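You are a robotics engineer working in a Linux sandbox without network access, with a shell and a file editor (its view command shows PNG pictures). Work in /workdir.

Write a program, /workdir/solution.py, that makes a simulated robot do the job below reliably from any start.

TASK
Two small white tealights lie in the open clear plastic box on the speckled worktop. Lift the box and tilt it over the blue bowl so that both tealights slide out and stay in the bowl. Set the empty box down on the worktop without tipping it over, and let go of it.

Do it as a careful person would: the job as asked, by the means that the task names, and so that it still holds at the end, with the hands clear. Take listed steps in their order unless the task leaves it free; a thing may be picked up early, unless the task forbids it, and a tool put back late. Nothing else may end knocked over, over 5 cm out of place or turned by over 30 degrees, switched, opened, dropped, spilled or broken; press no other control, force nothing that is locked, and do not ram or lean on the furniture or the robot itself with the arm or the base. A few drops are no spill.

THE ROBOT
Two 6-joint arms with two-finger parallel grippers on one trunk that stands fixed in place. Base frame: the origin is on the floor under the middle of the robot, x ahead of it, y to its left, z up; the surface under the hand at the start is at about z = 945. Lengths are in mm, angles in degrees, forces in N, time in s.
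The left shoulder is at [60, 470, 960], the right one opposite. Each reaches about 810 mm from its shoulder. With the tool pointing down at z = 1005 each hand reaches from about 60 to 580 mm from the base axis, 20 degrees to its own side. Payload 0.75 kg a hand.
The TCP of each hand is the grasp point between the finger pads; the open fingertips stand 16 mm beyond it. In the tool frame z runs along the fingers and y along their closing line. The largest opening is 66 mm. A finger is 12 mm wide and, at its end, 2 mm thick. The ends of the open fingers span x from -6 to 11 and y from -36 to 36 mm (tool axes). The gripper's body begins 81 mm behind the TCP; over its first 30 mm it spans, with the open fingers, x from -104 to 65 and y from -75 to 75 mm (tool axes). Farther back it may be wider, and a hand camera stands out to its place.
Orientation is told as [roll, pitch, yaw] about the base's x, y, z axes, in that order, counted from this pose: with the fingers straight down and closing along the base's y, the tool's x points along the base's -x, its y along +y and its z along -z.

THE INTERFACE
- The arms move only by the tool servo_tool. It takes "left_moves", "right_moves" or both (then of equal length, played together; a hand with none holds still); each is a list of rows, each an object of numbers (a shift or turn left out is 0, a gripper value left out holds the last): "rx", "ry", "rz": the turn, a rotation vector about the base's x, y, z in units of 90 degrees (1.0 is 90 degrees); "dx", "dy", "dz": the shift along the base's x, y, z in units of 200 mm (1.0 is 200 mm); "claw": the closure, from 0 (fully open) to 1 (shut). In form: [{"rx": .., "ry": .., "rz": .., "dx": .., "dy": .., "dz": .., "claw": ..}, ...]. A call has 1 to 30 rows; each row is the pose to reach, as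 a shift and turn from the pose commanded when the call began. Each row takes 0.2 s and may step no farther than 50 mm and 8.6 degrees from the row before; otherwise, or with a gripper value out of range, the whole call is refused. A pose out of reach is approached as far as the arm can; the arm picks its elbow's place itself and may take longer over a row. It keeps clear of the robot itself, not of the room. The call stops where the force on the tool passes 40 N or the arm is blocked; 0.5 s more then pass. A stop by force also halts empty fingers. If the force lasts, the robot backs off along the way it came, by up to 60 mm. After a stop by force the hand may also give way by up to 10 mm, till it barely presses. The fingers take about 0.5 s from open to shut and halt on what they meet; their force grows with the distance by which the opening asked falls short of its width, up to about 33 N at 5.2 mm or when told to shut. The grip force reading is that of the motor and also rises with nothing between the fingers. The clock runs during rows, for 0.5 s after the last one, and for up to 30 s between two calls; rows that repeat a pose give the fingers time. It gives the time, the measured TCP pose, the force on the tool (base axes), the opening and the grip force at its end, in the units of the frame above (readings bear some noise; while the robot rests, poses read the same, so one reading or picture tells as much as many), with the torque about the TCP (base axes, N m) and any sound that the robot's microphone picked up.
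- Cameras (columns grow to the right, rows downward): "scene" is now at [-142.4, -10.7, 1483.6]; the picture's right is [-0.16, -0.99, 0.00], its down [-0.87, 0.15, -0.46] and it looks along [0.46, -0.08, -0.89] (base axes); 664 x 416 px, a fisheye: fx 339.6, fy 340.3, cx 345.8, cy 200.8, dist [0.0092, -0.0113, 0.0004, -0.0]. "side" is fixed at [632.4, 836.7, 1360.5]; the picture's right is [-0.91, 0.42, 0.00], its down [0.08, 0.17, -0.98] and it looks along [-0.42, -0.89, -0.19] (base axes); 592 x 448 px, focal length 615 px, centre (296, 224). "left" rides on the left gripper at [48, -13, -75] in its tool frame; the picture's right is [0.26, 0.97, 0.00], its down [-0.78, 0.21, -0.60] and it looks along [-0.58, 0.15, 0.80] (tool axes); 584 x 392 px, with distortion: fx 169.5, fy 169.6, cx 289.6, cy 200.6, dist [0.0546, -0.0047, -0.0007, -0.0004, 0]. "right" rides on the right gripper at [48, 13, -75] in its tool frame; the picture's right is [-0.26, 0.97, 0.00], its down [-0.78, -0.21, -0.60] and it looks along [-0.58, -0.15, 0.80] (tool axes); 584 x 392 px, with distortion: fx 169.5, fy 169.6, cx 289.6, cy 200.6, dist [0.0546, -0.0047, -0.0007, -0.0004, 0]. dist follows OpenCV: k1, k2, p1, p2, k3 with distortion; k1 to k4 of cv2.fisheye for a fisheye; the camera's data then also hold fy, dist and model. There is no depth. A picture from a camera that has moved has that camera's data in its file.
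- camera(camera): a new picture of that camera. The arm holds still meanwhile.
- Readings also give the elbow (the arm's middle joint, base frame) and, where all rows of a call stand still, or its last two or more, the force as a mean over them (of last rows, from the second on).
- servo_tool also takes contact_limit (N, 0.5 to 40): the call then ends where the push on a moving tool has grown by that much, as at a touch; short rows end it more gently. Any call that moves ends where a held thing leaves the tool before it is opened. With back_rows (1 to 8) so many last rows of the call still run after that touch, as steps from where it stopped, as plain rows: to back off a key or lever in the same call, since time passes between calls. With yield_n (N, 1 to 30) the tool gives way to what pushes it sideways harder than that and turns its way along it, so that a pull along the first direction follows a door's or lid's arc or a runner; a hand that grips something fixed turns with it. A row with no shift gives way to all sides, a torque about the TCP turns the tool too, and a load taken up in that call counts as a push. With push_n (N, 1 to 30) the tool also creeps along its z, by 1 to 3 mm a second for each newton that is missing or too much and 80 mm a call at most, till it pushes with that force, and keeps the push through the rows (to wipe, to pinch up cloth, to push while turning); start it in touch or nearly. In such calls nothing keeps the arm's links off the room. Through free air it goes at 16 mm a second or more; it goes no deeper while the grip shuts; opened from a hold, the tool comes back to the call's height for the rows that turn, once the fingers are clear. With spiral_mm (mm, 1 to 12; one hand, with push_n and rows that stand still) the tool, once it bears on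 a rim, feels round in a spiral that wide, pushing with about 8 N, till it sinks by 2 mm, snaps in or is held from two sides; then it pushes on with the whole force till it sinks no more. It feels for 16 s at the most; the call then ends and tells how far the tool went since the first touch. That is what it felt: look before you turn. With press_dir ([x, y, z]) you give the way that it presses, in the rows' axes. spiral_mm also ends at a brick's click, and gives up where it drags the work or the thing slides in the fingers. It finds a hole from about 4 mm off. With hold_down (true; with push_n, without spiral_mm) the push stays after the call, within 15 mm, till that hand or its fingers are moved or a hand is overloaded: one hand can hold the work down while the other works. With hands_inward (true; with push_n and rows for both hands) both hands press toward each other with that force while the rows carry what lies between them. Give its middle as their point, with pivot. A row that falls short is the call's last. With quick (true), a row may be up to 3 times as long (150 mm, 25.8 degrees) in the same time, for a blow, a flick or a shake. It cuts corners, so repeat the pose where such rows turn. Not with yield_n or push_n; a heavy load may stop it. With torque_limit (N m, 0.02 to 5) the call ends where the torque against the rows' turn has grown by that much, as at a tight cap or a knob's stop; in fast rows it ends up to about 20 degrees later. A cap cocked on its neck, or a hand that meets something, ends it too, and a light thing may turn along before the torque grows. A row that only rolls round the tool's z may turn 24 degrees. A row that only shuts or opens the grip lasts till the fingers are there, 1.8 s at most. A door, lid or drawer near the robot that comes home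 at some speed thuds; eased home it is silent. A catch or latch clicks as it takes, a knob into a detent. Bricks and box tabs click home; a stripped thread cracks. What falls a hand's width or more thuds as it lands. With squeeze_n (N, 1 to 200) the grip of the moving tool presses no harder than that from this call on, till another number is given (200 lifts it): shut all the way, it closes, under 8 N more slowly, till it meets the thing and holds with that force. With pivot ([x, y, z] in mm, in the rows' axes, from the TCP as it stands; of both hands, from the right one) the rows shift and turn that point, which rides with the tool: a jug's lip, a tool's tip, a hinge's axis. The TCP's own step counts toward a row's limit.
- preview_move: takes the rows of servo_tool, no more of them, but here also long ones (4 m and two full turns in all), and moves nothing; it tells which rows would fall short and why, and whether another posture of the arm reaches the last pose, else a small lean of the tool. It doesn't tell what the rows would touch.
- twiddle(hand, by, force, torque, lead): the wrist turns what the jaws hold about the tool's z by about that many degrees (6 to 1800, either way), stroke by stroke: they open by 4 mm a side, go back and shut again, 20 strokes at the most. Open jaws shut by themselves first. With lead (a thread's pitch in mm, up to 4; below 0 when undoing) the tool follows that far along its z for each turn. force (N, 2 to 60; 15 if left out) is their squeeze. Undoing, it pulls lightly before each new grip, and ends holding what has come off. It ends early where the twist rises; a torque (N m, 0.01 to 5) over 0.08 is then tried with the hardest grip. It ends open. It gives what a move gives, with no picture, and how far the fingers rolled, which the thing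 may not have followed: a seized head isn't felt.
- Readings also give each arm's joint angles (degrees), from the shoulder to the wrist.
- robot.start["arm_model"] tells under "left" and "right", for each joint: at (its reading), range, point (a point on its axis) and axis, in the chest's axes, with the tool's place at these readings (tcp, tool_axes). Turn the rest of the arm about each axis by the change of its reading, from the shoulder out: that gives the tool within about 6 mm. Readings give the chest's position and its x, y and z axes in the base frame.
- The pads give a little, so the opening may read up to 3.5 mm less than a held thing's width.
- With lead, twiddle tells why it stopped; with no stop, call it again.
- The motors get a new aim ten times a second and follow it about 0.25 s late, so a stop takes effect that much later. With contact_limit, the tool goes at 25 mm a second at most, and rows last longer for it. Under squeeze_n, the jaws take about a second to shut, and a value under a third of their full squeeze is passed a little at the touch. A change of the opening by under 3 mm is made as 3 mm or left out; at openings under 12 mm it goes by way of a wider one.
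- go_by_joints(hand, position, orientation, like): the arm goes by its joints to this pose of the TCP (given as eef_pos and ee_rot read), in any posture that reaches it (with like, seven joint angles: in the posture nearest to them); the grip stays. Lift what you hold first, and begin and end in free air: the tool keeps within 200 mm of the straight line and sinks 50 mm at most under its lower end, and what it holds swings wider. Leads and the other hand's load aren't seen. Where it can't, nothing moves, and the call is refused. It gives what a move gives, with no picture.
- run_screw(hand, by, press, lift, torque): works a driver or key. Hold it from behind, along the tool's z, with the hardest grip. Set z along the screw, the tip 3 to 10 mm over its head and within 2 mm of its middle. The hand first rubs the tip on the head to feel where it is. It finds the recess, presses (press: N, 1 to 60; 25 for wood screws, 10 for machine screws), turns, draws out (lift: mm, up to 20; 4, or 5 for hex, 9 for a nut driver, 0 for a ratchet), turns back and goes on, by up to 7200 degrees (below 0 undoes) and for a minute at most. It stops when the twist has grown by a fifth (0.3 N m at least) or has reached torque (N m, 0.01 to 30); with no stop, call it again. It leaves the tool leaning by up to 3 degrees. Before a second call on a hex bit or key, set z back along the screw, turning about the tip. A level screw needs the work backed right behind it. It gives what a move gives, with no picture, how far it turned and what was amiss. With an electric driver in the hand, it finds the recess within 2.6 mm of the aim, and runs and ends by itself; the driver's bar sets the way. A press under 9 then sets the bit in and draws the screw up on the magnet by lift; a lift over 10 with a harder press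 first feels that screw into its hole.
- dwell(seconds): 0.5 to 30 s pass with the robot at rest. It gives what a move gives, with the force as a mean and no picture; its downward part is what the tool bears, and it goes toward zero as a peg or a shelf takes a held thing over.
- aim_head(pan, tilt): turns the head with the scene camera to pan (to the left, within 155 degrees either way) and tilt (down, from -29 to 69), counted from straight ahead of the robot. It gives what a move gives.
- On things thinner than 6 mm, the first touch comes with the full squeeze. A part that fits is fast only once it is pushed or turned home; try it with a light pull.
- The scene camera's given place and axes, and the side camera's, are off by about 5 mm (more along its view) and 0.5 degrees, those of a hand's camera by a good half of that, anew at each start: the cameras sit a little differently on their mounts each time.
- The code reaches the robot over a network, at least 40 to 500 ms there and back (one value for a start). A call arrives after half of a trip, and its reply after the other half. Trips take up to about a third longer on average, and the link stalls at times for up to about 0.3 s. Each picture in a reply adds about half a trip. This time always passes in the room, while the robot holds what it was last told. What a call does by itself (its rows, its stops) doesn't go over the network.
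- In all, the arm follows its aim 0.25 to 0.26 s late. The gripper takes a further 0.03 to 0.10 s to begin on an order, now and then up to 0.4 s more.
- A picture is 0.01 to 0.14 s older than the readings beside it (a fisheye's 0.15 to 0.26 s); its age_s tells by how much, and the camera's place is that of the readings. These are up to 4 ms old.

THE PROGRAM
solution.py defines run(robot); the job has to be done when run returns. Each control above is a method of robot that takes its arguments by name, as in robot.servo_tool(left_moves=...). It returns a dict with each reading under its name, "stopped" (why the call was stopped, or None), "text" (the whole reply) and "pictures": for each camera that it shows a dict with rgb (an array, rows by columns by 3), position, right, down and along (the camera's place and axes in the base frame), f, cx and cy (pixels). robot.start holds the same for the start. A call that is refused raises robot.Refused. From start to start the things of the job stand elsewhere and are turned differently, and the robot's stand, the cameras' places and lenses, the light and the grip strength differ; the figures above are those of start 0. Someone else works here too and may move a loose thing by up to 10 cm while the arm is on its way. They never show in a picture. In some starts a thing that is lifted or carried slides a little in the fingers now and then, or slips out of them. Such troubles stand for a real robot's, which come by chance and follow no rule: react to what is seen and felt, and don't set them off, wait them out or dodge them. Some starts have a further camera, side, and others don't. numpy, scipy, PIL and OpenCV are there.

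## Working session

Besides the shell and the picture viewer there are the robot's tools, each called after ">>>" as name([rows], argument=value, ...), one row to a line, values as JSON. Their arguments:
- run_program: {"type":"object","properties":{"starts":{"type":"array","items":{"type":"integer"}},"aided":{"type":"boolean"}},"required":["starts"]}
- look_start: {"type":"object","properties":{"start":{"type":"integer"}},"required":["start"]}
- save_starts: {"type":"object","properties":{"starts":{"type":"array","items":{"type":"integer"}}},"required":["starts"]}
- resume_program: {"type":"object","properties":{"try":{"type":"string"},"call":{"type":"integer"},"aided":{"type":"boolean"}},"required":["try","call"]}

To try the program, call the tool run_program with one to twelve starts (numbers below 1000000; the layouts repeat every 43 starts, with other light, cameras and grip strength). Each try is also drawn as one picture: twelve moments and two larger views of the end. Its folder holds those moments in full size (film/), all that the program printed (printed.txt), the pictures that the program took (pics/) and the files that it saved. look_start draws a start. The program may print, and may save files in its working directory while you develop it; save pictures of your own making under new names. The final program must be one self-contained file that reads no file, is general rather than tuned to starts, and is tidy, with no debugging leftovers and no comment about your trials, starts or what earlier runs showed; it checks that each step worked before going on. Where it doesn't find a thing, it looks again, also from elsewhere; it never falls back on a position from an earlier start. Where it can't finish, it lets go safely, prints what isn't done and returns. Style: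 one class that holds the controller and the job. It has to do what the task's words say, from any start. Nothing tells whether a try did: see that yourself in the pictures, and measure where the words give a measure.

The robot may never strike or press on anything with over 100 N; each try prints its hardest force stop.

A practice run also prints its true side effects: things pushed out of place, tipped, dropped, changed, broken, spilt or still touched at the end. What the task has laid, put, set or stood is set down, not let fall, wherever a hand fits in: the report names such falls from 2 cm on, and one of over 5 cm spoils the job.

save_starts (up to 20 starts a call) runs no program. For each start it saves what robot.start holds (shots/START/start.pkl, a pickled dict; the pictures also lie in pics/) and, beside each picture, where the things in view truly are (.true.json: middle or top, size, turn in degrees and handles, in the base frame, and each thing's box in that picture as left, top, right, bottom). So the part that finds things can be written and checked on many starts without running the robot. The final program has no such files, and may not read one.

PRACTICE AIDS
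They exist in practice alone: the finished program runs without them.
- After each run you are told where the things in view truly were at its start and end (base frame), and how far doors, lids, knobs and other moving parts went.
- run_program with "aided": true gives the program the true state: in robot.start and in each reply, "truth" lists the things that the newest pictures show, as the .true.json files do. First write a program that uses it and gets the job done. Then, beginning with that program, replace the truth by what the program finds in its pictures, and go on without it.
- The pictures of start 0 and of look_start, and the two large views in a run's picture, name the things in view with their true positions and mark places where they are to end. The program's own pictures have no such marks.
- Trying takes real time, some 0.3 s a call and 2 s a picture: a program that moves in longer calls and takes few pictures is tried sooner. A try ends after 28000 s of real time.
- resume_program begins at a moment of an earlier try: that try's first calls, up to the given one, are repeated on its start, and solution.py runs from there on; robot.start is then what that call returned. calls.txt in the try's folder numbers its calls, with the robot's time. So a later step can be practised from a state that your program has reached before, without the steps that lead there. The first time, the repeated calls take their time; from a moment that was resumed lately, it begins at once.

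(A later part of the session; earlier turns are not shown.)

>>> run_program(starts=[4333,4334,4335,4336,4337,4338,4339,4340,4341,4342])

```text
start 4333: the program ran to its end; ended at 108 s after 41 calls; force stops 0; side effects: none; picture: runs/020_start4333/film.png
truly, at the start (base frame, mm): food box middle [447.0, 39.0, 975.0], turned -141.0 degrees; cereal bowl middle [435.0, -197.0, 979.0], turned 84.0 degrees; tealight middle [470.0, 58.0, 957.0], turned 129.0 degrees; tealight middle [424.0, 20.0, 957.0], turned 129.0 degrees; jug mixer plug middle [420.0, -678.0, 1100.0], turned -180.0 degrees; mixer dial middle [479.0, -480.0, 989.0], turned to 0.0 degrees (shut 0.0, open 90.0); front large ring knob middle [340.0, 490.0, 872.0], turned to 0.0 degrees (shut 0.0, open 150.0); jug mixer cord middle [473.0, -634.0, 972.0]; front small ring knob middle [340.0, 375.0, 872.0], turned to 0.0 degrees (shut 0.0, open 150.0); mixer jug middle [618.0, -420.0, 1129.0], turned -90.0 degrees; back small ring knob middle [340.0, 260.0, 872.0], turned to 0.0 degrees (shut 0.0, open 150.0); mixer lid middle [670.0, -420.0, 1260.0], turned -90.0 degrees; jug mixer middle [644.0, -420.0, 1101.0], turned -90.0 degrees; oven mode dial middle [334.0, 472.0, 755.0], turned to 0.0 degrees (shut 0.0, open 270.0); back large ring knob middle [340.0, 145.0, 872.0], turned to 0.0 degrees (shut 0.0, open 150.0)
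truly, at the end (base frame, mm): food box middle [448.0, 38.0, 975.0], turned -144.0 degrees; cereal bowl middle [435.0, -197.0, 979.0], turned 84.0 degrees; tealight middle [452.0, -188.0, 965.0], turned 106.0 degrees; tealight middle [418.0, -209.0, 965.0], turned -89.0 degrees; jug mixer plug middle [420.0, -678.0, 1100.0], turned -180.0 degrees; mixer dial middle [479.0, -480.0, 989.0], turned to 0.0 degrees (shut 0.0, open 90.0); front large ring knob middle [340.0, 490.0, 872.0], turned to 0.0 degrees (shut 0.0, open 150.0); front small ring knob middle [340.0, 375.0, 872.0], turned to 0.0 degrees (shut 0.0, open 150.0); jug mixer cord middle [473.0, -634.0, 972.0]; mixer jug middle [618.0, -420.0, 1129.0], turned -90.0 degrees; back small ring knob middle [340.0, 260.0, 872.0], turned to 0.0 degrees (shut 0.0, open 150.0); mixer lid middle [670.0, -420.0, 1260.0], turned -90.0 degrees; oven mode dial middle [334.0, 472.0, 755.0], turned to 0.0 degrees (shut 0.0, open 270.0); jug mixer middle [644.0, -420.0, 1101.0], turned -90.0 degrees; back large ring knob middle [340.0, 145.0, 872.0], turned to 0.0 degrees (shut 0.0, open 150.0)
truly, parts that move: mixer dial turns from 0 (shut) to 90 (open) degrees: 0 at the start, 0 to 0 on the way, 0 at the end; front large ring knob turns from 0 (shut) to 150 (open) degrees: 0 at the start, 0 to 0 on the way, 0 at the end; front small ring knob turns from 0 (shut) to 150 (open) degrees: 0 at the start, 0 to 0 on the way, 0 at the end; back small ring knob turns from 0 (shut) to 150 (open) degrees: 0 at the start, 0 to 0 on the way, 0 at the end; oven mode dial turns from 0 (shut) to 270 (open) degrees: 0 at the start, 0 to 0 on the way, 0 at the end; back large ring knob turns from 0 (shut) to 150 (open) degrees: 0 at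 the start, 0 to 0 on the way, 0 at the end; oven temperature dial turns from 0 (shut) to 260 (open) degrees: 0 at the start, 0 to 0 on the way, 0 at the end; top corner unit drawer slides from 0 (shut) to 475 (open) mm: 0 at the start, 0 to 0 on the way, 0 at the end
Done.

start 4334: the program ran to its end; ended at 107 s after 43 calls; force stops 0; side effects: none; picture: runs/020_start4334/film.png
truly, at the start (base frame, mm): food box middle [540.0, -66.0, 975.0], turned -82.0 degrees; cereal bowl middle [503.0, -295.0, 979.0], turned -8.0 degrees; tealight middle [536.0, -35.0, 957.0], turned -172.0 degrees; tealight middle [544.0, -95.0, 957.0], turned -172.0 degrees; mixer dial middle [479.0, -580.0, 989.0], turned to 0.0 degrees (shut 0.0, open 90.0); front large ring knob middle [340.0, 390.0, 872.0], turned to 0.0 degrees (shut 0.0, open 150.0); jug mixer plug middle [420.0, -778.0, 1100.0], turned -180.0 degrees; mixer jug middle [618.0, -520.0, 1129.0], turned -90.0 degrees; front small ring knob middle [340.0, 275.0, 872.0], turned to 0.0 degrees (shut 0.0, open 150.0); jug mixer cord middle [473.0, -734.0, 972.0]; mixer lid middle [670.0, -520.0, 1260.0], turned -90.0 degrees; jug mixer middle [644.0, -520.0, 1101.0], turned -90.0 degrees; oven mode dial middle [334.0, 373.0, 755.0], turned to 0.0 degrees (shut 0.0, open 270.0); back small ring knob middle [340.0, 160.0, 872.0], turned to 0.0 degrees (shut 0.0, open 150.0); top corner unit drawer middle [574.0, -450.0, 814.0], slid to 0.0 (shut 0.0, open 475.0)
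truly, at the end (base frame, mm): food box middle [536.0, -79.0, 975.0], turned -80.0 degrees; cereal bowl middle [503.0, -295.0, 979.0], turned -8.0 degrees; tealight middle [489.0, -285.0, 964.0], turned -138.0 degrees; tealight middle [510.0, -319.0, 967.0], turned 67.0 degrees; mixer dial middle [479.0, -580.0, 989.0], turned to 0.0 degrees (shut 0.0, open 90.0); front large ring knob middle [340.0, 390.0, 872.0], turned to 0.0 degrees (shut 0.0, open 150.0); jug mixer plug middle [420.0, -778.0, 1100.0], turned -180.0 degrees; mixer jug middle [618.0, -520.0, 1129.0], turned -90.0 degrees; front small ring knob middle [340.0, 275.0, 872.0], turned to 0.0 degrees (shut 0.0, open 150.0); jug mixer cord middle [473.0, -734.0, 972.0]; mixer lid middle [670.0, -520.0, 1260.0], turned -90.0 degrees; jug mixer middle [644.0, -520.0, 1101.0], turned -90.0 degrees; oven mode dial middle [334.0, 373.0, 755.0], turned to 0.0 degrees (shut 0.0, open 270.0); back small ring knob middle [340.0, 160.0, 872.0], turned to 0.0 degrees (shut 0.0, open 150.0); top corner unit drawer middle [574.0, -450.0, 814.0], slid to 0.0 (shut 0.0, open 475.0)
truly, parts that move: mixer dial turns from 0 (shut) to 90 (open) degrees: 0 at the start, 0 to 0 on the way, 0 at the end; front large ring knob turns from 0 (shut) to 150 (open) degrees: 0 at the start, 0 to 0 on the way, 0 at the end; front small ring knob turns from 0 (shut) to 150 (open) degrees: 0 at the start, 0 to 0 on the way, 0 at the end; oven mode dial turns from 0 (shut) to 270 (open) degrees: 0 at the start, 0 to 0 on the way, 0 at the end; back small ring knob turns from 0 (shut) to 150 (open) degrees: 0 at the start, 0 to 0 on the way, 0 at the end; top corner unit drawer slides from 0 (shut) to 475 (open) mm: 0 at the start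, 0 to 0 on the way, 0 at the end; back large ring knob turns from 0 (shut) to 150 (open) degrees: 0 at the start, 0 to 0 on the way, 0 at the end; oven temperature dial turns from 0 (shut) to 260 (open) degrees: 0 at the start, 0 to 0 on the way, 0 at the end
Done.

start 4335: the program ran to its end; ended at 102 s after 41 calls; force stops 0; side effects: none; picture: runs/020_start4335/film.png
truly, at the start (base frame, mm): food box middle [458.0, -27.0, 975.0], turned 3.0 degrees; cereal bowl middle [496.0, -196.0, 979.0], turned -176.0 degrees; tealight middle [428.0, -29.0, 957.0], turned -87.0 degrees; tealight middle [488.0, -25.0, 957.0], turned -87.0 degrees; jug mixer plug middle [420.0, -678.0, 1100.0], turned -180.0 degrees; mixer dial middle [479.0, -480.0, 989.0], turned to 0.0 degrees (shut 0.0, open 90.0); front large ring knob middle [340.0, 490.0, 872.0], turned to 0.0 degrees (shut 0.0, open 150.0); jug mixer cord middle [473.0, -634.0, 972.0]; front small ring knob middle [340.0, 375.0, 872.0], turned to 0.0 degrees (shut 0.0, open 150.0); mixer jug middle [618.0, -420.0, 1129.0], turned -90.0 degrees; back small ring knob middle [340.0, 260.0, 872.0], turned to 0.0 degrees (shut 0.0, open 150.0); mixer lid middle [670.0, -420.0, 1260.0], turned -90.0 degrees; jug mixer middle [644.0, -420.0, 1101.0], turned -90.0 degrees; oven mode dial middle [334.0, 472.0, 755.0], turned to 0.0 degrees (shut 0.0, open 270.0); back large ring knob middle [340.0, 145.0, 872.0], turned to 0.0 degrees (shut 0.0, open 150.0)
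truly, at the end (base frame, mm): food box middle [460.0, -22.0, 975.0], turned 2.0 degrees; cereal bowl middle [496.0, -196.0, 979.0], turned -177.0 degrees; tealight middle [476.0, -181.0, 967.0], turned -147.0 degrees; tealight middle [501.0, -211.0, 961.0], turned 174.0 degrees; jug mixer plug middle [420.0, -678.0, 1100.0], turned -180.0 degrees; mixer dial middle [479.0, -480.0, 989.0], turned to 0.0 degrees (shut 0.0, open 90.0); front large ring knob middle [340.0, 490.0, 872.0], turned to 0.0 degrees (shut 0.0, open 150.0); front small ring knob middle [340.0, 375.0, 872.0], turned to 0.0 degrees (shut 0.0, open 150.0); jug mixer cord middle [473.0, -634.0, 972.0]; mixer jug middle [618.0, -420.0, 1129.0], turned -90.0 degrees; back small ring knob middle [340.0, 260.0, 872.0], turned to 0.0 degrees (shut 0.0, open 150.0); mixer lid middle [670.0, -420.0, 1260.0], turned -90.0 degrees; oven mode dial middle [334.0, 472.0, 755.0], turned to 0.0 degrees (shut 0.0, open 270.0); jug mixer middle [644.0, -420.0, 1101.0], turned -90.0 degrees; back large ring knob middle [340.0, 145.0, 872.0], turned to 0.0 degrees (shut 0.0, open 150.0)
truly, parts that move: mixer dial turns from 0 (shut) to 90 (open) degrees: 0 at the start, 0 to 0 on the way, 0 at the end; front large ring knob turns from 0 (shut) to 150 (open) degrees: 0 at the start, 0 to 0 on the way, 0 at the end; front small ring knob turns from 0 (shut) to 150 (open) degrees: 0 at the start, 0 to 0 on the way, 0 at the end; back small ring knob turns from 0 (shut) to 150 (open) degrees: 0 at the start, 0 to 0 on the way, 0 at the end; oven mode dial turns from 0 (shut) to 270 (open) degrees: 0 at the start, 0 to 0 on the way, 0 at the end; back large ring knob turns from 0 (shut) to 150 (open) degrees: 0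 at the start, 0 to 0 on the way, 0 at the end; oven temperature dial turns from 0 (shut) to 260 (open) degrees: 0 at the start, 0 to 0 on the way, 0 at the end; top corner unit drawer slides from 0 (shut) to 475 (open) mm: 0 at the start, 0 to 0 on the way, 0 at the end
Done.

start 4336: the program ran to its end; ended at 110 s after 42 calls; force stops 0; side effects: none; picture: runs/020_start4336/film.png
truly, at the start (base frame, mm): food box middle [450.0, 30.0, 975.0], turned 101.0 degrees; cereal bowl middle [434.0, -174.0, 979.0], turned -75.0 degrees; tealight middle [456.0, 1.0, 957.0], turned 11.0 degrees; tealight middle [444.0, 59.0, 957.0], turned 11.0 degrees; mixer dial middle [429.0, -480.0, 989.0], turned to 0.0 degrees (shut 0.0, open 90.0); jug mixer plug middle [370.0, -678.0, 1100.0], turned -180.0 degrees; jug mixer cord middle [423.0, -634.0, 972.0]; mixer jug middle [568.0, -420.0, 1129.0], turned -90.0 degrees; front large ring knob middle [290.0, 490.0, 872.0], turned to 0.0 degrees (shut 0.0, open 150.0); front small ring knob middle [290.0, 375.0, 872.0], turned to 0.0 degrees (shut 0.0, open 150.0); mixer lid middle [620.0, -420.0, 1260.0], turned -90.0 degrees; back small ring knob middle [290.0, 260.0, 872.0], turned to 0.0 degrees (shut 0.0, open 150.0); jug mixer middle [594.0, -420.0, 1101.0], turned -90.0 degrees; oven mode dial middle [284.0, 472.0, 755.0], turned to 0.0 degrees (shut 0.0, open 270.0); top corner unit drawer middle [524.0, -350.0, 814.0], slid to 0.0 (shut 0.0, open 475.0); back large ring knob middle [290.0, 145.0, 872.0], turned to 0.0 degrees (shut 0.0, open 150.0)
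truly, at the end (base frame, mm): food box middle [451.0, 18.0, 975.0], turned 102.0 degrees; cereal bowl middle [434.0, -174.0, 979.0], turned -75.0 degrees; tealight middle [440.0, -187.0, 961.0], turned -127.0 degrees; tealight middle [439.0, -150.0, 972.0], turned -24.0 degrees; mixer dial middle [429.0, -480.0, 989.0], turned to 0.0 degrees (shut 0.0, open 90.0); jug mixer plug middle [370.0, -678.0, 1100.0], turned -180.0 degrees; jug mixer cord middle [423.0, -634.0, 972.0]; mixer jug middle [568.0, -420.0, 1129.0], turned -90.0 degrees; front large ring knob middle [290.0, 490.0, 872.0], turned to 0.0 degrees (shut 0.0, open 150.0); front small ring knob middle [290.0, 375.0, 872.0], turned to 0.0 degrees (shut 0.0, open 150.0); mixer lid middle [620.0, -420.0, 1260.0], turned -90.0 degrees; back small ring knob middle [290.0, 260.0, 872.0], turned to 0.0 degrees (shut 0.0, open 150.0); jug mixer middle [594.0, -420.0, 1101.0], turned -90.0 degrees; oven mode dial middle [284.0, 472.0, 755.0], turned to 0.0 degrees (shut 0.0, open 270.0); top corner unit drawer middle [524.0, -350.0, 814.0], slid to 0.0 (shut 0.0, open 475.0); back large ring knob middle [290.0, 145.0, 872.0], turned to 0.0 degrees (shut 0.0, open 150.0)
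truly, parts that move: mixer dial turns from 0 (shut) to 90 (open) degrees: 0 at the start, 0 to 0 on the way, 0 at the end; front large ring knob turns from 0 (shut) to 150 (open) degrees: 0 at the start, 0 to 0 on the way, 0 at the end; front small ring knob turns from 0 (shut) to 150 (open) degrees: 0 at the start, 0 to 0 on the way, 0 at the end; back small ring knob turns from 0 (shut) to 150 (open) degrees: 0 at the start, 0 to 0 on the way, 0 at the end; oven mode dial turns from 0 (shut) to 270 (open) degrees: 0 at the start, 0 to 0 on the way, 0 at the end; top corner unit drawer slides from 0 (shut) to 475 (open) mm: 0 at the start, 0 to 0 on the way, 0 at the end; back large ring knob turns from 0 (shut) to 150 (open) degrees: 0 at the start, 0 to 0 on the way, 0 at the end; oven temperature dial turns from 0 (shut) to 260 (open) degrees: 0 at the start, 0 to 0 on the way, 0 at the end
Done.

start 4337: the program ran to its end; ended at 106 s after 41 calls; force stops 0; side effects: none; picture: runs/020_start4337/film.png
truly, at the start (base frame, mm): food box middle [435.0, 15.0, 975.0], turned 5.0 degrees; cereal bowl middle [493.0, -166.0, 979.0], turned 91.0 degrees; tealight middle [405.0, 12.0, 957.0], turned -85.0 degrees; tealight middle [465.0, 18.0, 957.0], turned -85.0 degrees; jug mixer plug middle [420.0, -678.0, 1100.0], turned -180.0 degrees; mixer dial middle [479.0, -480.0, 989.0], turned to 0.0 degrees (shut 0.0, open 90.0); front large ring knob middle [340.0, 490.0, 872.0], turned to 0.0 degrees (shut 0.0, open 150.0); jug mixer cord middle [473.0, -634.0, 972.0]; front small ring knob middle [340.0, 375.0, 872.0], turned to 0.0 degrees (shut 0.0, open 150.0); mixer jug middle [618.0, -420.0, 1129.0], turned -90.0 degrees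; back small ring knob middle [340.0, 260.0, 872.0], turned to 0.0 degrees (shut 0.0, open 150.0); mixer lid middle [670.0, -420.0, 1260.0], turned -90.0 degrees; jug mixer middle [644.0, -420.0, 1101.0], turned -90.0 degrees; oven mode dial middle [334.0, 472.0, 755.0], turned to 0.0 degrees (shut 0.0, open 270.0); back large ring knob middle [340.0, 145.0, 872.0], turned to 0.0 degrees (shut 0.0, open 150.0)
truly, at the end (base frame, mm): food box middle [435.0, 7.0, 975.0], turned 3.0 degrees; cereal bowl middle [493.0, -166.0, 979.0], turned 91.0 degrees; tealight middle [495.0, -195.0, 969.0], turned -87.0 degrees; tealight middle [506.0, -157.0, 963.0], turned -76.0 degrees; jug mixer plug middle [420.0, -678.0, 1100.0], turned -180.0 degrees; mixer dial middle [479.0, -480.0, 989.0], turned to 0.0 degrees (shut 0.0, open 90.0); front large ring knob middle [340.0, 490.0, 872.0], turned to 0.0 degrees (shut 0.0, open 150.0); front small ring knob middle [340.0, 375.0, 872.0], turned to 0.0 degrees (shut 0.0, open 150.0); jug mixer cord middle [473.0, -634.0, 972.0]; mixer jug middle [618.0, -420.0, 1129.0], turned -90.0 degrees; back small ring knob middle [340.0, 260.0, 872.0], turned to 0.0 degrees (shut 0.0, open 150.0); mixer lid middle [670.0, -420.0, 1260.0], turned -90.0 degrees; oven mode dial middle [334.0, 472.0, 755.0], turned to 0.0 degrees (shut 0.0, open 270.0); jug mixer middle [644.0, -420.0, 1101.0], turned -90.0 degrees; back large ring knob middle [340.0, 145.0, 872.0], turned to 0.0 degrees (shut 0.0, open 150.0)
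truly, parts that move: mixer dial turns from 0 (shut) to 90 (open) degrees: 0 at the start, 0 to 0 on the way, 0 at the end; front large ring knob turns from 0 (shut) to 150 (open) degrees: 0 at the start, 0 to 0 on the way, 0 at the end; front small ring knob turns from 0 (shut) to 150 (open) degrees: 0 at the start, 0 to 0 on the way, 0 at the end; back small ring knob turns from 0 (shut) to 150 (open) degrees: 0 at the start, 0 to 0 on the way, 0 at the end; oven mode dial turns from 0 (shut) to 270 (open) degrees: 0 at the start, 0 to 0 on the way, 0 at the end; back large ring knob turns from 0 (shut) to 150 (open) degrees: 0 at the start, 0 to 0 on the way, 0 at the end; oven temperature dial turns from 0 (shut) to 260 (open) degrees: 0 at the start, 0 to 0 on the way, 0 at the end
Done.

start 4338: the program ran to its end; ended at 175 s after 67 calls; force stops 0; side effects: none; picture: runs/020_start4338/film.png
truly, at the start (base frame, mm): food box middle [551.0, 24.0, 975.0], turned -130.0 degrees; cereal bowl middle [620.0, -172.0, 979.0], turned -168.0 degrees; tealight middle [570.0, 47.0, 957.0], turned 140.0 degrees; tealight middle [532.0, 1.0, 957.0], turned 140.0 degrees; jug mixer plug middle [520.0, -678.0, 1100.0], turned -180.0 degrees; front large ring knob middle [440.0, 490.0, 872.0], turned to 0.0 degrees (shut 0.0, open 150.0); mixer dial middle [579.0, -480.0, 989.0], turned to 0.0 degrees (shut 0.0, open 90.0); front small ring knob middle [440.0, 375.0, 872.0], turned to 0.0 degrees (shut 0.0, open 150.0); jug mixer cord middle [573.0, -634.0, 972.0]; back small ring knob middle [440.0, 260.0, 872.0], turned to 0.0 degrees (shut 0.0, open 150.0); oven mode dial middle [434.0, 472.0, 755.0], turned to 0.0 degrees (shut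 0.0, open 270.0); mixer jug middle [718.0, -420.0, 1129.0], turned -90.0 degrees
truly, at the end (base frame, mm): food box middle [555.0, 12.0, 975.0], turned -151.0 degrees; cereal bowl middle [620.0, -172.0, 979.0], turned -168.0 degrees; tealight middle [614.0, -189.0, 971.0], turned 49.0 degrees; tealight middle [630.0, -163.0, 961.0], turned 128.0 degrees; jug mixer plug middle [520.0, -678.0, 1100.0], turned -180.0 degrees; front large ring knob middle [440.0, 490.0, 872.0], turned to 0.0 degrees (shut 0.0, open 150.0); mixer dial middle [579.0, -480.0, 989.0], turned to 0.0 degrees (shut 0.0, open 90.0); front small ring knob middle [440.0, 375.0, 872.0], turned to 0.0 degrees (shut 0.0, open 150.0); jug mixer cord middle [573.0, -634.0, 972.0]; back small ring knob middle [440.0, 260.0, 872.0], turned to 0.0 degrees (shut 0.0, open 150.0); oven mode dial middle [434.0, 472.0, 755.0], turned to 0.0 degrees (shut 0.0, open 270.0); mixer jug middle [718.0, -420.0, 1129.0], turned -90.0 degrees
truly, parts that move: front large ring knob turns from 0 (shut) to 150 (open) degrees: 0 at the start, 0 to 0 on the way, 0 at the end; mixer dial turns from 0 (shut) to 90 (open) degrees: 0 at the start, 0 to 0 on the way, 0 at the end; front small ring knob turns from 0 (shut) to 150 (open) degrees: 0 at the start, 0 to 0 on the way, 0 at the end; back small ring knob turns from 0 (shut) to 150 (open) degrees: 0 at the start, 0 to 0 on the way, 0 at the end; oven mode dial turns from 0 (shut) to 270 (open) degrees: 0 at the start, 0 to 0 on the way, 0 at the end; back large ring knob turns from 0 (shut) to 150 (open) degrees: 0 at the start, 0 to 0 on the way, 0 at the end; oven temperature dial turns from 0 (shut) to 260 (open) degrees: 0 at the start, 0 to 0 on the way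, 0 at the end; top corner unit drawer slides from 0 (shut) to 475 (open) mm: 0 at the start, 0 to 0 on the way, 0 at the end
Done.

start 4339: the program ran to its end; ended at 106 s after 41 calls; force stops 0; side effects: none; picture: runs/020_start4339/film.png
truly, at the start (base frame, mm): food box middle [554.0, -58.0, 975.0], turned 1.0 degrees; cereal bowl middle [510.0, -200.0, 979.0], turned -90.0 degrees; tealight middle [524.0, -58.0, 957.0], turned -89.0 degrees; tealight middle [584.0, -58.0, 957.0], turned -89.0 degrees; jug mixer plug middle [470.0, -678.0, 1100.0], turned -180.0 degrees; mixer dial middle [529.0, -480.0, 989.0], turned to 0.0 degrees (shut 0.0, open 90.0); front large ring knob middle [390.0, 490.0, 872.0], turned to 0.0 degrees (shut 0.0, open 150.0); front small ring knob middle [390.0, 375.0, 872.0], turned to 0.0 degrees (shut 0.0, open 150.0); jug mixer cord middle [523.0, -634.0, 972.0]; back small ring knob middle [390.0, 260.0, 872.0], turned to 0.0 degrees (shut 0.0, open 150.0); mixer jug middle [668.0, -420.0, 1129.0], turned -90.0 degrees; oven mode dial middle [384.0, 472.0, 755.0], turned to 0.0 degrees (shut 0.0, open 270.0); mixer lid middle [720.0, -420.0, 1260.0], turned -90.0 degrees; back large ring knob middle [390.0, 145.0, 872.0], turned to 0.0 degrees (shut 0.0, open 150.0)
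truly, at the end (base frame, mm): food box middle [535.0, -72.0, 975.0], turned 1.0 degrees; cereal bowl middle [510.0, -200.0, 979.0], turned -90.0 degrees; tealight middle [522.0, -185.0, 965.0], turned 74.0 degrees; tealight middle [513.0, -217.0, 971.0], turned -3.0 degrees; jug mixer plug middle [470.0, -678.0, 1100.0], turned -180.0 degrees; mixer dial middle [529.0, -480.0, 989.0], turned to 0.0 degrees (shut 0.0, open 90.0); front large ring knob middle [390.0, 490.0, 872.0], turned to 0.0 degrees (shut 0.0, open 150.0); front small ring knob middle [390.0, 375.0, 872.0], turned to 0.0 degrees (shut 0.0, open 150.0); jug mixer cord middle [523.0, -634.0, 972.0]; back small ring knob middle [390.0, 260.0, 872.0], turned to 0.0 degrees (shut 0.0, open 150.0); mixer jug middle [668.0, -420.0, 1129.0], turned -90.0 degrees; oven mode dial middle [384.0, 472.0, 755.0], turned to 0.0 degrees (shut 0.0, open 270.0); mixer lid middle [720.0, -420.0, 1260.0], turned -90.0 degrees; back large ring knob middle [390.0, 145.0, 872.0], turned to 0.0 degrees (shut 0.0, open 150.0)
truly, parts that move: mixer dial turns from 0 (shut) to 90 (open) degrees: 0 at the start, 0 to 0 on the way, 0 at the end; front large ring knob turns from 0 (shut) to 150 (open) degrees: 0 at the start, 0 to 0 on the way, 0 at the end; front small ring knob turns from 0 (shut) to 150 (open) degrees: 0 at the start, 0 to 0 on the way, 0 at the end; back small ring knob turns from 0 (shut) to 150 (open) degrees: 0 at the start, 0 to 0 on the way, 0 at the end; oven mode dial turns from 0 (shut) to 270 (open) degrees: 0 at the start, 0 to 0 on the way, 0 at the end; back large ring knob turns from 0 (shut) to 150 (open) degrees: 0 at the start, 0 to 0 on the way, 0 at the end; oven temperature dial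 turns from 0 (shut) to 260 (open) degrees: 0 at the start, 0 to 0 on the way, 0 at the end; top corner unit drawer slides from 0 (shut) to 475 (open) mm: 0 at the start, 0 to 0 on the way, 0 at the end
Done.

start 4340: the program ran to its end; ended at 126 s after 43 calls; force stops 0; side effects: none; picture: runs/020_start4340/film.png
truly, at the start (base frame, mm): food box middle [365.0, -15.0, 975.0], turned -59.0 degrees; cereal bowl middle [410.0, -200.0, 979.0], turned -90.0 degrees; tealight middle [350.0, 11.0, 957.0], turned -149.0 degrees; tealight middle [380.0, -41.0, 957.0], turned -149.0 degrees; mixer dial middle [429.0, -480.0, 989.0], turned to 0.0 degrees (shut 0.0, open 90.0); jug mixer plug middle [370.0, -678.0, 1100.0], turned -180.0 degrees; jug mixer cord middle [423.0, -634.0, 972.0]; mixer jug middle [568.0, -420.0, 1129.0], turned -90.0 degrees; front large ring knob middle [290.0, 490.0, 872.0], turned to 0.0 degrees (shut 0.0, open 150.0); front small ring knob middle [290.0, 375.0, 872.0], turned to 0.0 degrees (shut 0.0, open 150.0); mixer lid middle [620.0, -420.0, 1260.0], turned -90.0 degrees; back small ring knob middle [290.0, 260.0, 872.0], turned to 0.0 degrees (shut 0.0, open 150.0); jug mixer middle [594.0, -420.0, 1101.0], turned -90.0 degrees; oven mode dial middle [284.0, 472.0, 755.0], turned to 0.0 degrees (shut 0.0, open 270.0); top corner unit drawer middle [524.0, -350.0, 814.0], slid to 0.0 (shut 0.0, open 475.0); back large ring knob middle [290.0, 145.0, 872.0], turned to 0.0 degrees (shut 0.0, open 150.0)
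truly, at the end (base frame, mm): food box middle [364.0, -31.0, 975.0], turned -60.0 degrees; cereal bowl middle [410.0, -200.0, 979.0], turned -90.0 degrees; tealight middle [423.0, -197.0, 961.0], turned 44.0 degrees; tealight middle [384.0, -192.0, 968.0], turned 151.0 degrees; mixer dial middle [429.0, -480.0, 989.0], turned to 0.0 degrees (shut 0.0, open 90.0); jug mixer plug middle [370.0, -678.0, 1100.0], turned -180.0 degrees; jug mixer cord middle [423.0, -634.0, 972.0]; front large ring knob middle [290.0, 490.0, 872.0], turned to 0.0 degrees (shut 0.0, open 150.0); mixer jug middle [568.0, -420.0, 1129.0], turned -90.0 degrees; front small ring knob middle [290.0, 375.0, 872.0], turned to 0.0 degrees (shut 0.0, open 150.0); mixer lid middle [620.0, -420.0, 1260.0], turned -90.0 degrees; back small ring knob middle [290.0, 260.0, 872.0], turned to 0.0 degrees (shut 0.0, open 150.0); jug mixer middle [594.0, -420.0, 1101.0], turned -90.0 degrees; oven mode dial middle [284.0, 472.0, 755.0], turned to 0.0 degrees (shut 0.0, open 270.0); back large ring knob middle [290.0, 145.0, 872.0], turned to 0.0 degrees (shut 0.0, open 150.0); top corner unit drawer middle [524.0, -350.0, 814.0], slid to 0.0 (shut 0.0, open 475.0)
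truly, parts that move: mixer dial turns from 0 (shut) to 90 (open) degrees: 0 at the start, 0 to 0 on the way, 0 at the end; front large ring knob turns from 0 (shut) to 150 (open) degrees: 0 at the start, 0 to 0 on the way, 0 at the end; front small ring knob turns from 0 (shut) to 150 (open) degrees: 0 at the start, 0 to 0 on the way, 0 at the end; back small ring knob turns from 0 (shut) to 150 (open) degrees: 0 at the start, 0 to 0 on the way, 0 at the end; oven mode dial turns from 0 (shut) to 270 (open) degrees: 0 at the start, 0 to 0 on the way, 0 at the end; top corner unit drawer slides from 0 (shut) to 475 (open) mm: 0 at the start, 0 to 0 on the way, 0 at the end; back large ring knob turns from 0 (shut) to 150 (open) degrees: 0 at the start, 0 to 0 on the way, 0 at the end; oven temperature dial turns from 0 (shut) to 260 (open) degrees: 0 at the start, 0 to 0 on the way, 0 at the end
Done.

start 4341: the program ran to its end; ended at 182 s after 64 calls; force stops 0; side effects: none; picture: runs/020_start4341/film.png
truly, at the start (base frame, mm): food box middle [459.0, 34.0, 975.0], turned 134.0 degrees; cereal bowl middle [417.0, -190.0, 979.0], turned -4.0 degrees; tealight middle [480.0, 13.0, 957.0], turned 44.0 degrees; tealight middle [438.0, 55.0, 957.0], turned 44.0 degrees; jug mixer plug middle [420.0, -678.0, 1100.0], turned -180.0 degrees; mixer dial middle [479.0, -480.0, 989.0], turned to 0.0 degrees (shut 0.0, open 90.0); front large ring knob middle [340.0, 490.0, 872.0], turned to 0.0 degrees (shut 0.0, open 150.0); jug mixer cord middle [473.0, -634.0, 972.0]; front small ring knob middle [340.0, 375.0, 872.0], turned to 0.0 degrees (shut 0.0, open 150.0); mixer jug middle [618.0, -420.0, 1129.0], turned -90.0 degrees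; back small ring knob middle [340.0, 260.0, 872.0], turned to 0.0 degrees (shut 0.0, open 150.0); mixer lid middle [670.0, -420.0, 1260.0], turned -90.0 degrees; jug mixer middle [644.0, -420.0, 1101.0], turned -90.0 degrees; oven mode dial middle [334.0, 472.0, 755.0], turned to 0.0 degrees (shut 0.0, open 270.0); back large ring knob middle [340.0, 145.0, 872.0], turned to 0.0 degrees (shut 0.0, open 150.0)
truly, at the end (base frame, mm): food box middle [467.0, 26.0, 975.0], turned -178.0 degrees; cereal bowl middle [417.0, -190.0, 979.0], turned -4.0 degrees; tealight middle [420.0, -211.0, 965.0], turned 88.0 degrees; tealight middle [390.0, -184.0, 968.0], turned -111.0 degrees; jug mixer plug middle [420.0, -678.0, 1100.0], turned -180.0 degrees; mixer dial middle [479.0, -480.0, 989.0], turned to 0.0 degrees (shut 0.0, open 90.0); front large ring knob middle [340.0, 490.0, 872.0], turned to 0.0 degrees (shut 0.0, open 150.0); jug mixer cord middle [473.0, -634.0, 972.0]; front small ring knob middle [340.0, 375.0, 872.0], turned to 0.0 degrees (shut 0.0, open 150.0); mixer jug middle [618.0, -420.0, 1129.0], turned -90.0 degrees; back small ring knob middle [340.0, 260.0, 872.0], turned to 0.0 degrees (shut 0.0, open 150.0); mixer lid middle [670.0, -420.0, 1260.0], turned -90.0 degrees; jug mixer middle [644.0, -420.0, 1101.0], turned -90.0 degrees; oven mode dial middle [334.0, 472.0, 755.0], turned to 0.0 degrees (shut 0.0, open 270.0); back large ring knob middle [340.0, 145.0, 872.0], turned to 0.0 degrees (shut 0.0, open 150.0)
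truly, parts that move: mixer dial turns from 0 (shut) to 90 (open) degrees: 0 at the start, 0 to 0 on the way, 0 at the end; front large ring knob turns from 0 (shut) to 150 (open) degrees: 0 at the start, 0 to 0 on the way, 0 at the end; front small ring knob turns from 0 (shut) to 150 (open) degrees: 0 at the start, 0 to 0 on the way, 0 at the end; back small ring knob turns from 0 (shut) to 150 (open) degrees: 0 at the start, 0 to 0 on the way, 0 at the end; oven mode dial turns from 0 (shut) to 270 (open) degrees: 0 at the start, 0 to 0 on the way, 0 at the end; back large ring knob turns from 0 (shut) to 150 (open) degrees: 0 at the start, 0 to 0 on the way, 0 at the end; oven temperature dial turns from 0 (shut) to 260 (open) degrees: 0 at the start, 0 to 0 on the way, 0 at the end; top corner unit drawer slides from 0 (shut) to 475 (open) mm: 0 at the start, 0 to 0 on the way, 0 at the end
Done.

start 4342: the program ran to its end; ended at 111 s after 41 calls; force stops 0; side effects: none; picture: runs/020_start4342/film.png
truly, at the start (base frame, mm): food box middle [479.0, 18.0, 975.0], turned -157.0 degrees; cereal bowl middle [407.0, -167.0, 979.0], turned 95.0 degrees; tealight middle [507.0, 30.0, 957.0], turned 113.0 degrees; tealight middle [451.0, 6.0, 957.0], turned 113.0 degrees; jug mixer plug middle [420.0, -678.0, 1100.0], turned -180.0 degrees; mixer dial middle [479.0, -480.0, 989.0], turned to 0.0 degrees (shut 0.0, open 90.0); front large ring knob middle [340.0, 490.0, 872.0], turned to 0.0 degrees (shut 0.0, open 150.0); front small ring knob middle [340.0, 375.0, 872.0], turned to 0.0 degrees (shut 0.0, open 150.0); jug mixer cord middle [473.0, -634.0, 972.0]; mixer jug middle [618.0, -420.0, 1129.0], turned -90.0 degrees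; back small ring knob middle [340.0, 260.0, 872.0], turned to 0.0 degrees (shut 0.0, open 150.0); mixer lid middle [670.0, -420.0, 1260.0], turned -90.0 degrees; jug mixer middle [644.0, -420.0, 1101.0], turned -90.0 degrees; oven mode dial middle [334.0, 472.0, 755.0], turned to 0.0 degrees (shut 0.0, open 270.0); back large ring knob middle [340.0, 145.0, 872.0], turned to 0.0 degrees (shut 0.0, open 150.0)
truly, at the end (base frame, mm): food box middle [479.0, 15.0, 975.0], turned -155.0 degrees; cereal bowl middle [407.0, -167.0, 979.0], turned 95.0 degrees; tealight middle [395.0, -145.0, 967.0], turned -97.0 degrees; tealight middle [403.0, -183.0, 963.0], turned -119.0 degrees; jug mixer plug middle [420.0, -678.0, 1100.0], turned -180.0 degrees; mixer dial middle [479.0, -480.0, 989.0], turned to 0.0 degrees (shut 0.0, open 90.0); front large ring knob middle [340.0, 490.0, 872.0], turned to 0.0 degrees (shut 0.0, open 150.0); front small ring knob middle [340.0, 375.0, 872.0], turned to 0.0 degrees (shut 0.0, open 150.0); jug mixer cord middle [473.0, -634.0, 972.0]; mixer jug middle [618.0, -420.0, 1129.0], turned -90.0 degrees; back small ring knob middle [340.0, 260.0, 872.0], turned to 0.0 degrees (shut 0.0, open 150.0); mixer lid middle [670.0, -420.0, 1260.0], turned -90.0 degrees; oven mode dial middle [334.0, 472.0, 755.0], turned to 0.0 degrees (shut 0.0, open 270.0); jug mixer middle [644.0, -420.0, 1101.0], turned -90.0 degrees; back large ring knob middle [340.0, 145.0, 872.0], turned to 0.0 degrees (shut 0.0, open 150.0)
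truly, parts that move: mixer dial turns from 0 (shut) to 90 (open) degrees: 0 at the start, 0 to 0 on the way, 0 at the end; front large ring knob turns from 0 (shut) to 150 (open) degrees: 0 at the start, 0 to 0 on the way, 0 at the end; front small ring knob turns from 0 (shut) to 150 (open) degrees: 0 at the start, 0 to 0 on the way, 0 at the end; back small ring knob turns from 0 (shut) to 150 (open) degrees: 0 at the start, 0 to 0 on the way, 0 at the end; oven mode dial turns from 0 (shut) to 270 (open) degrees: 0 at the start, 0 to 0 on the way, 0 at the end; back large ring knob turns from 0 (shut) to 150 (open) degrees: 0 at the start, 0 to 0 on the way, 0 at the end; oven temperature dial turns from 0 (shut) to 260 (open) degrees: 0 at the start, 0 to 0 on the way, 0 at the end; top corner unit drawer slides from 0 (shut) to 475 (open) mm: 0 at the start, 0 to 0 on the way, 0 at the end
Done.
```

```bash
cd /workdir && cat > endcheck.py <<'EOF'
import glob, json, numpy as np, cv2
tiles=[]
for d in sorted(glob.glob('runs/020_start*')):
    sc=sorted(glob.glob(d+'/pics/*_scene.png'))[-1]
    hd=sorted(glob.glob(d+'/pics/*_right.png'))[-1]
    a=cv2.imread(sc); b=cv2.imread(hd)
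    a=cv2.resize(a[120:280,230:470],(300,200),interpolation=cv2.INTER_CUBIC)
    b=cv2.resize(b[70:270,170:470],(300,200),interpolation=cv2.INTER_CUBIC)
    t=np.hstack([a,b]); cv2.putText(t,d[-4:],(4,16),0,0.55,(0,255,255),2)
    tiles.append(t)
cv2.imwrite('endcheck_020.png',np.vstack([np.hstack(tiles[i:i+2]) for i in range(0,10,2)]))
EOF
python endcheck.py; for d in runs/01[789]_* runs/020_*; do cmp -s $d/solution.py solution.py || echo "differs $d"; cat $d/printed.txt; echo; done | grep -v '^$' | sort | uniq -c
```

```text
     43 Done.
```

View /workdir/endcheck_020.png

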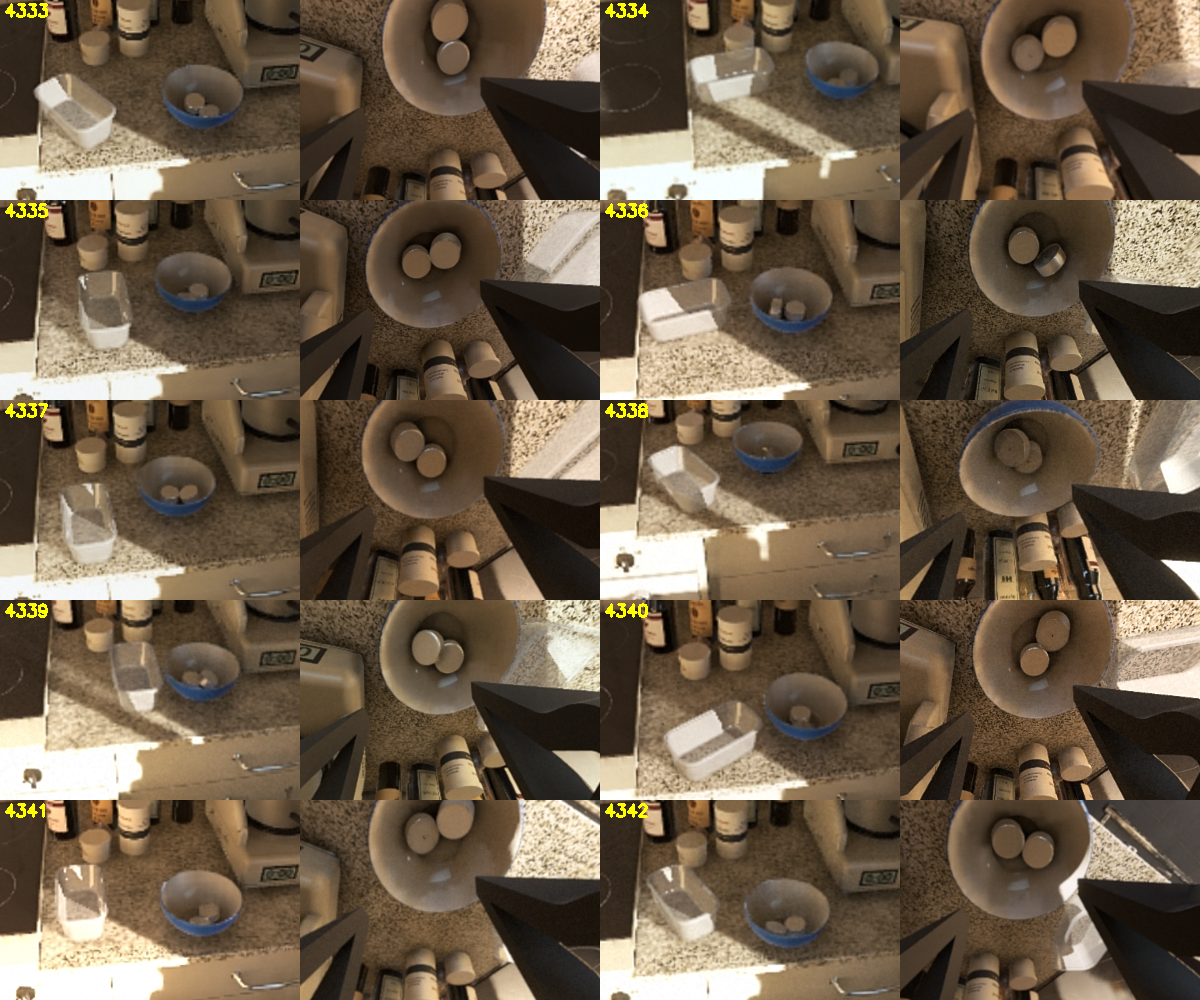

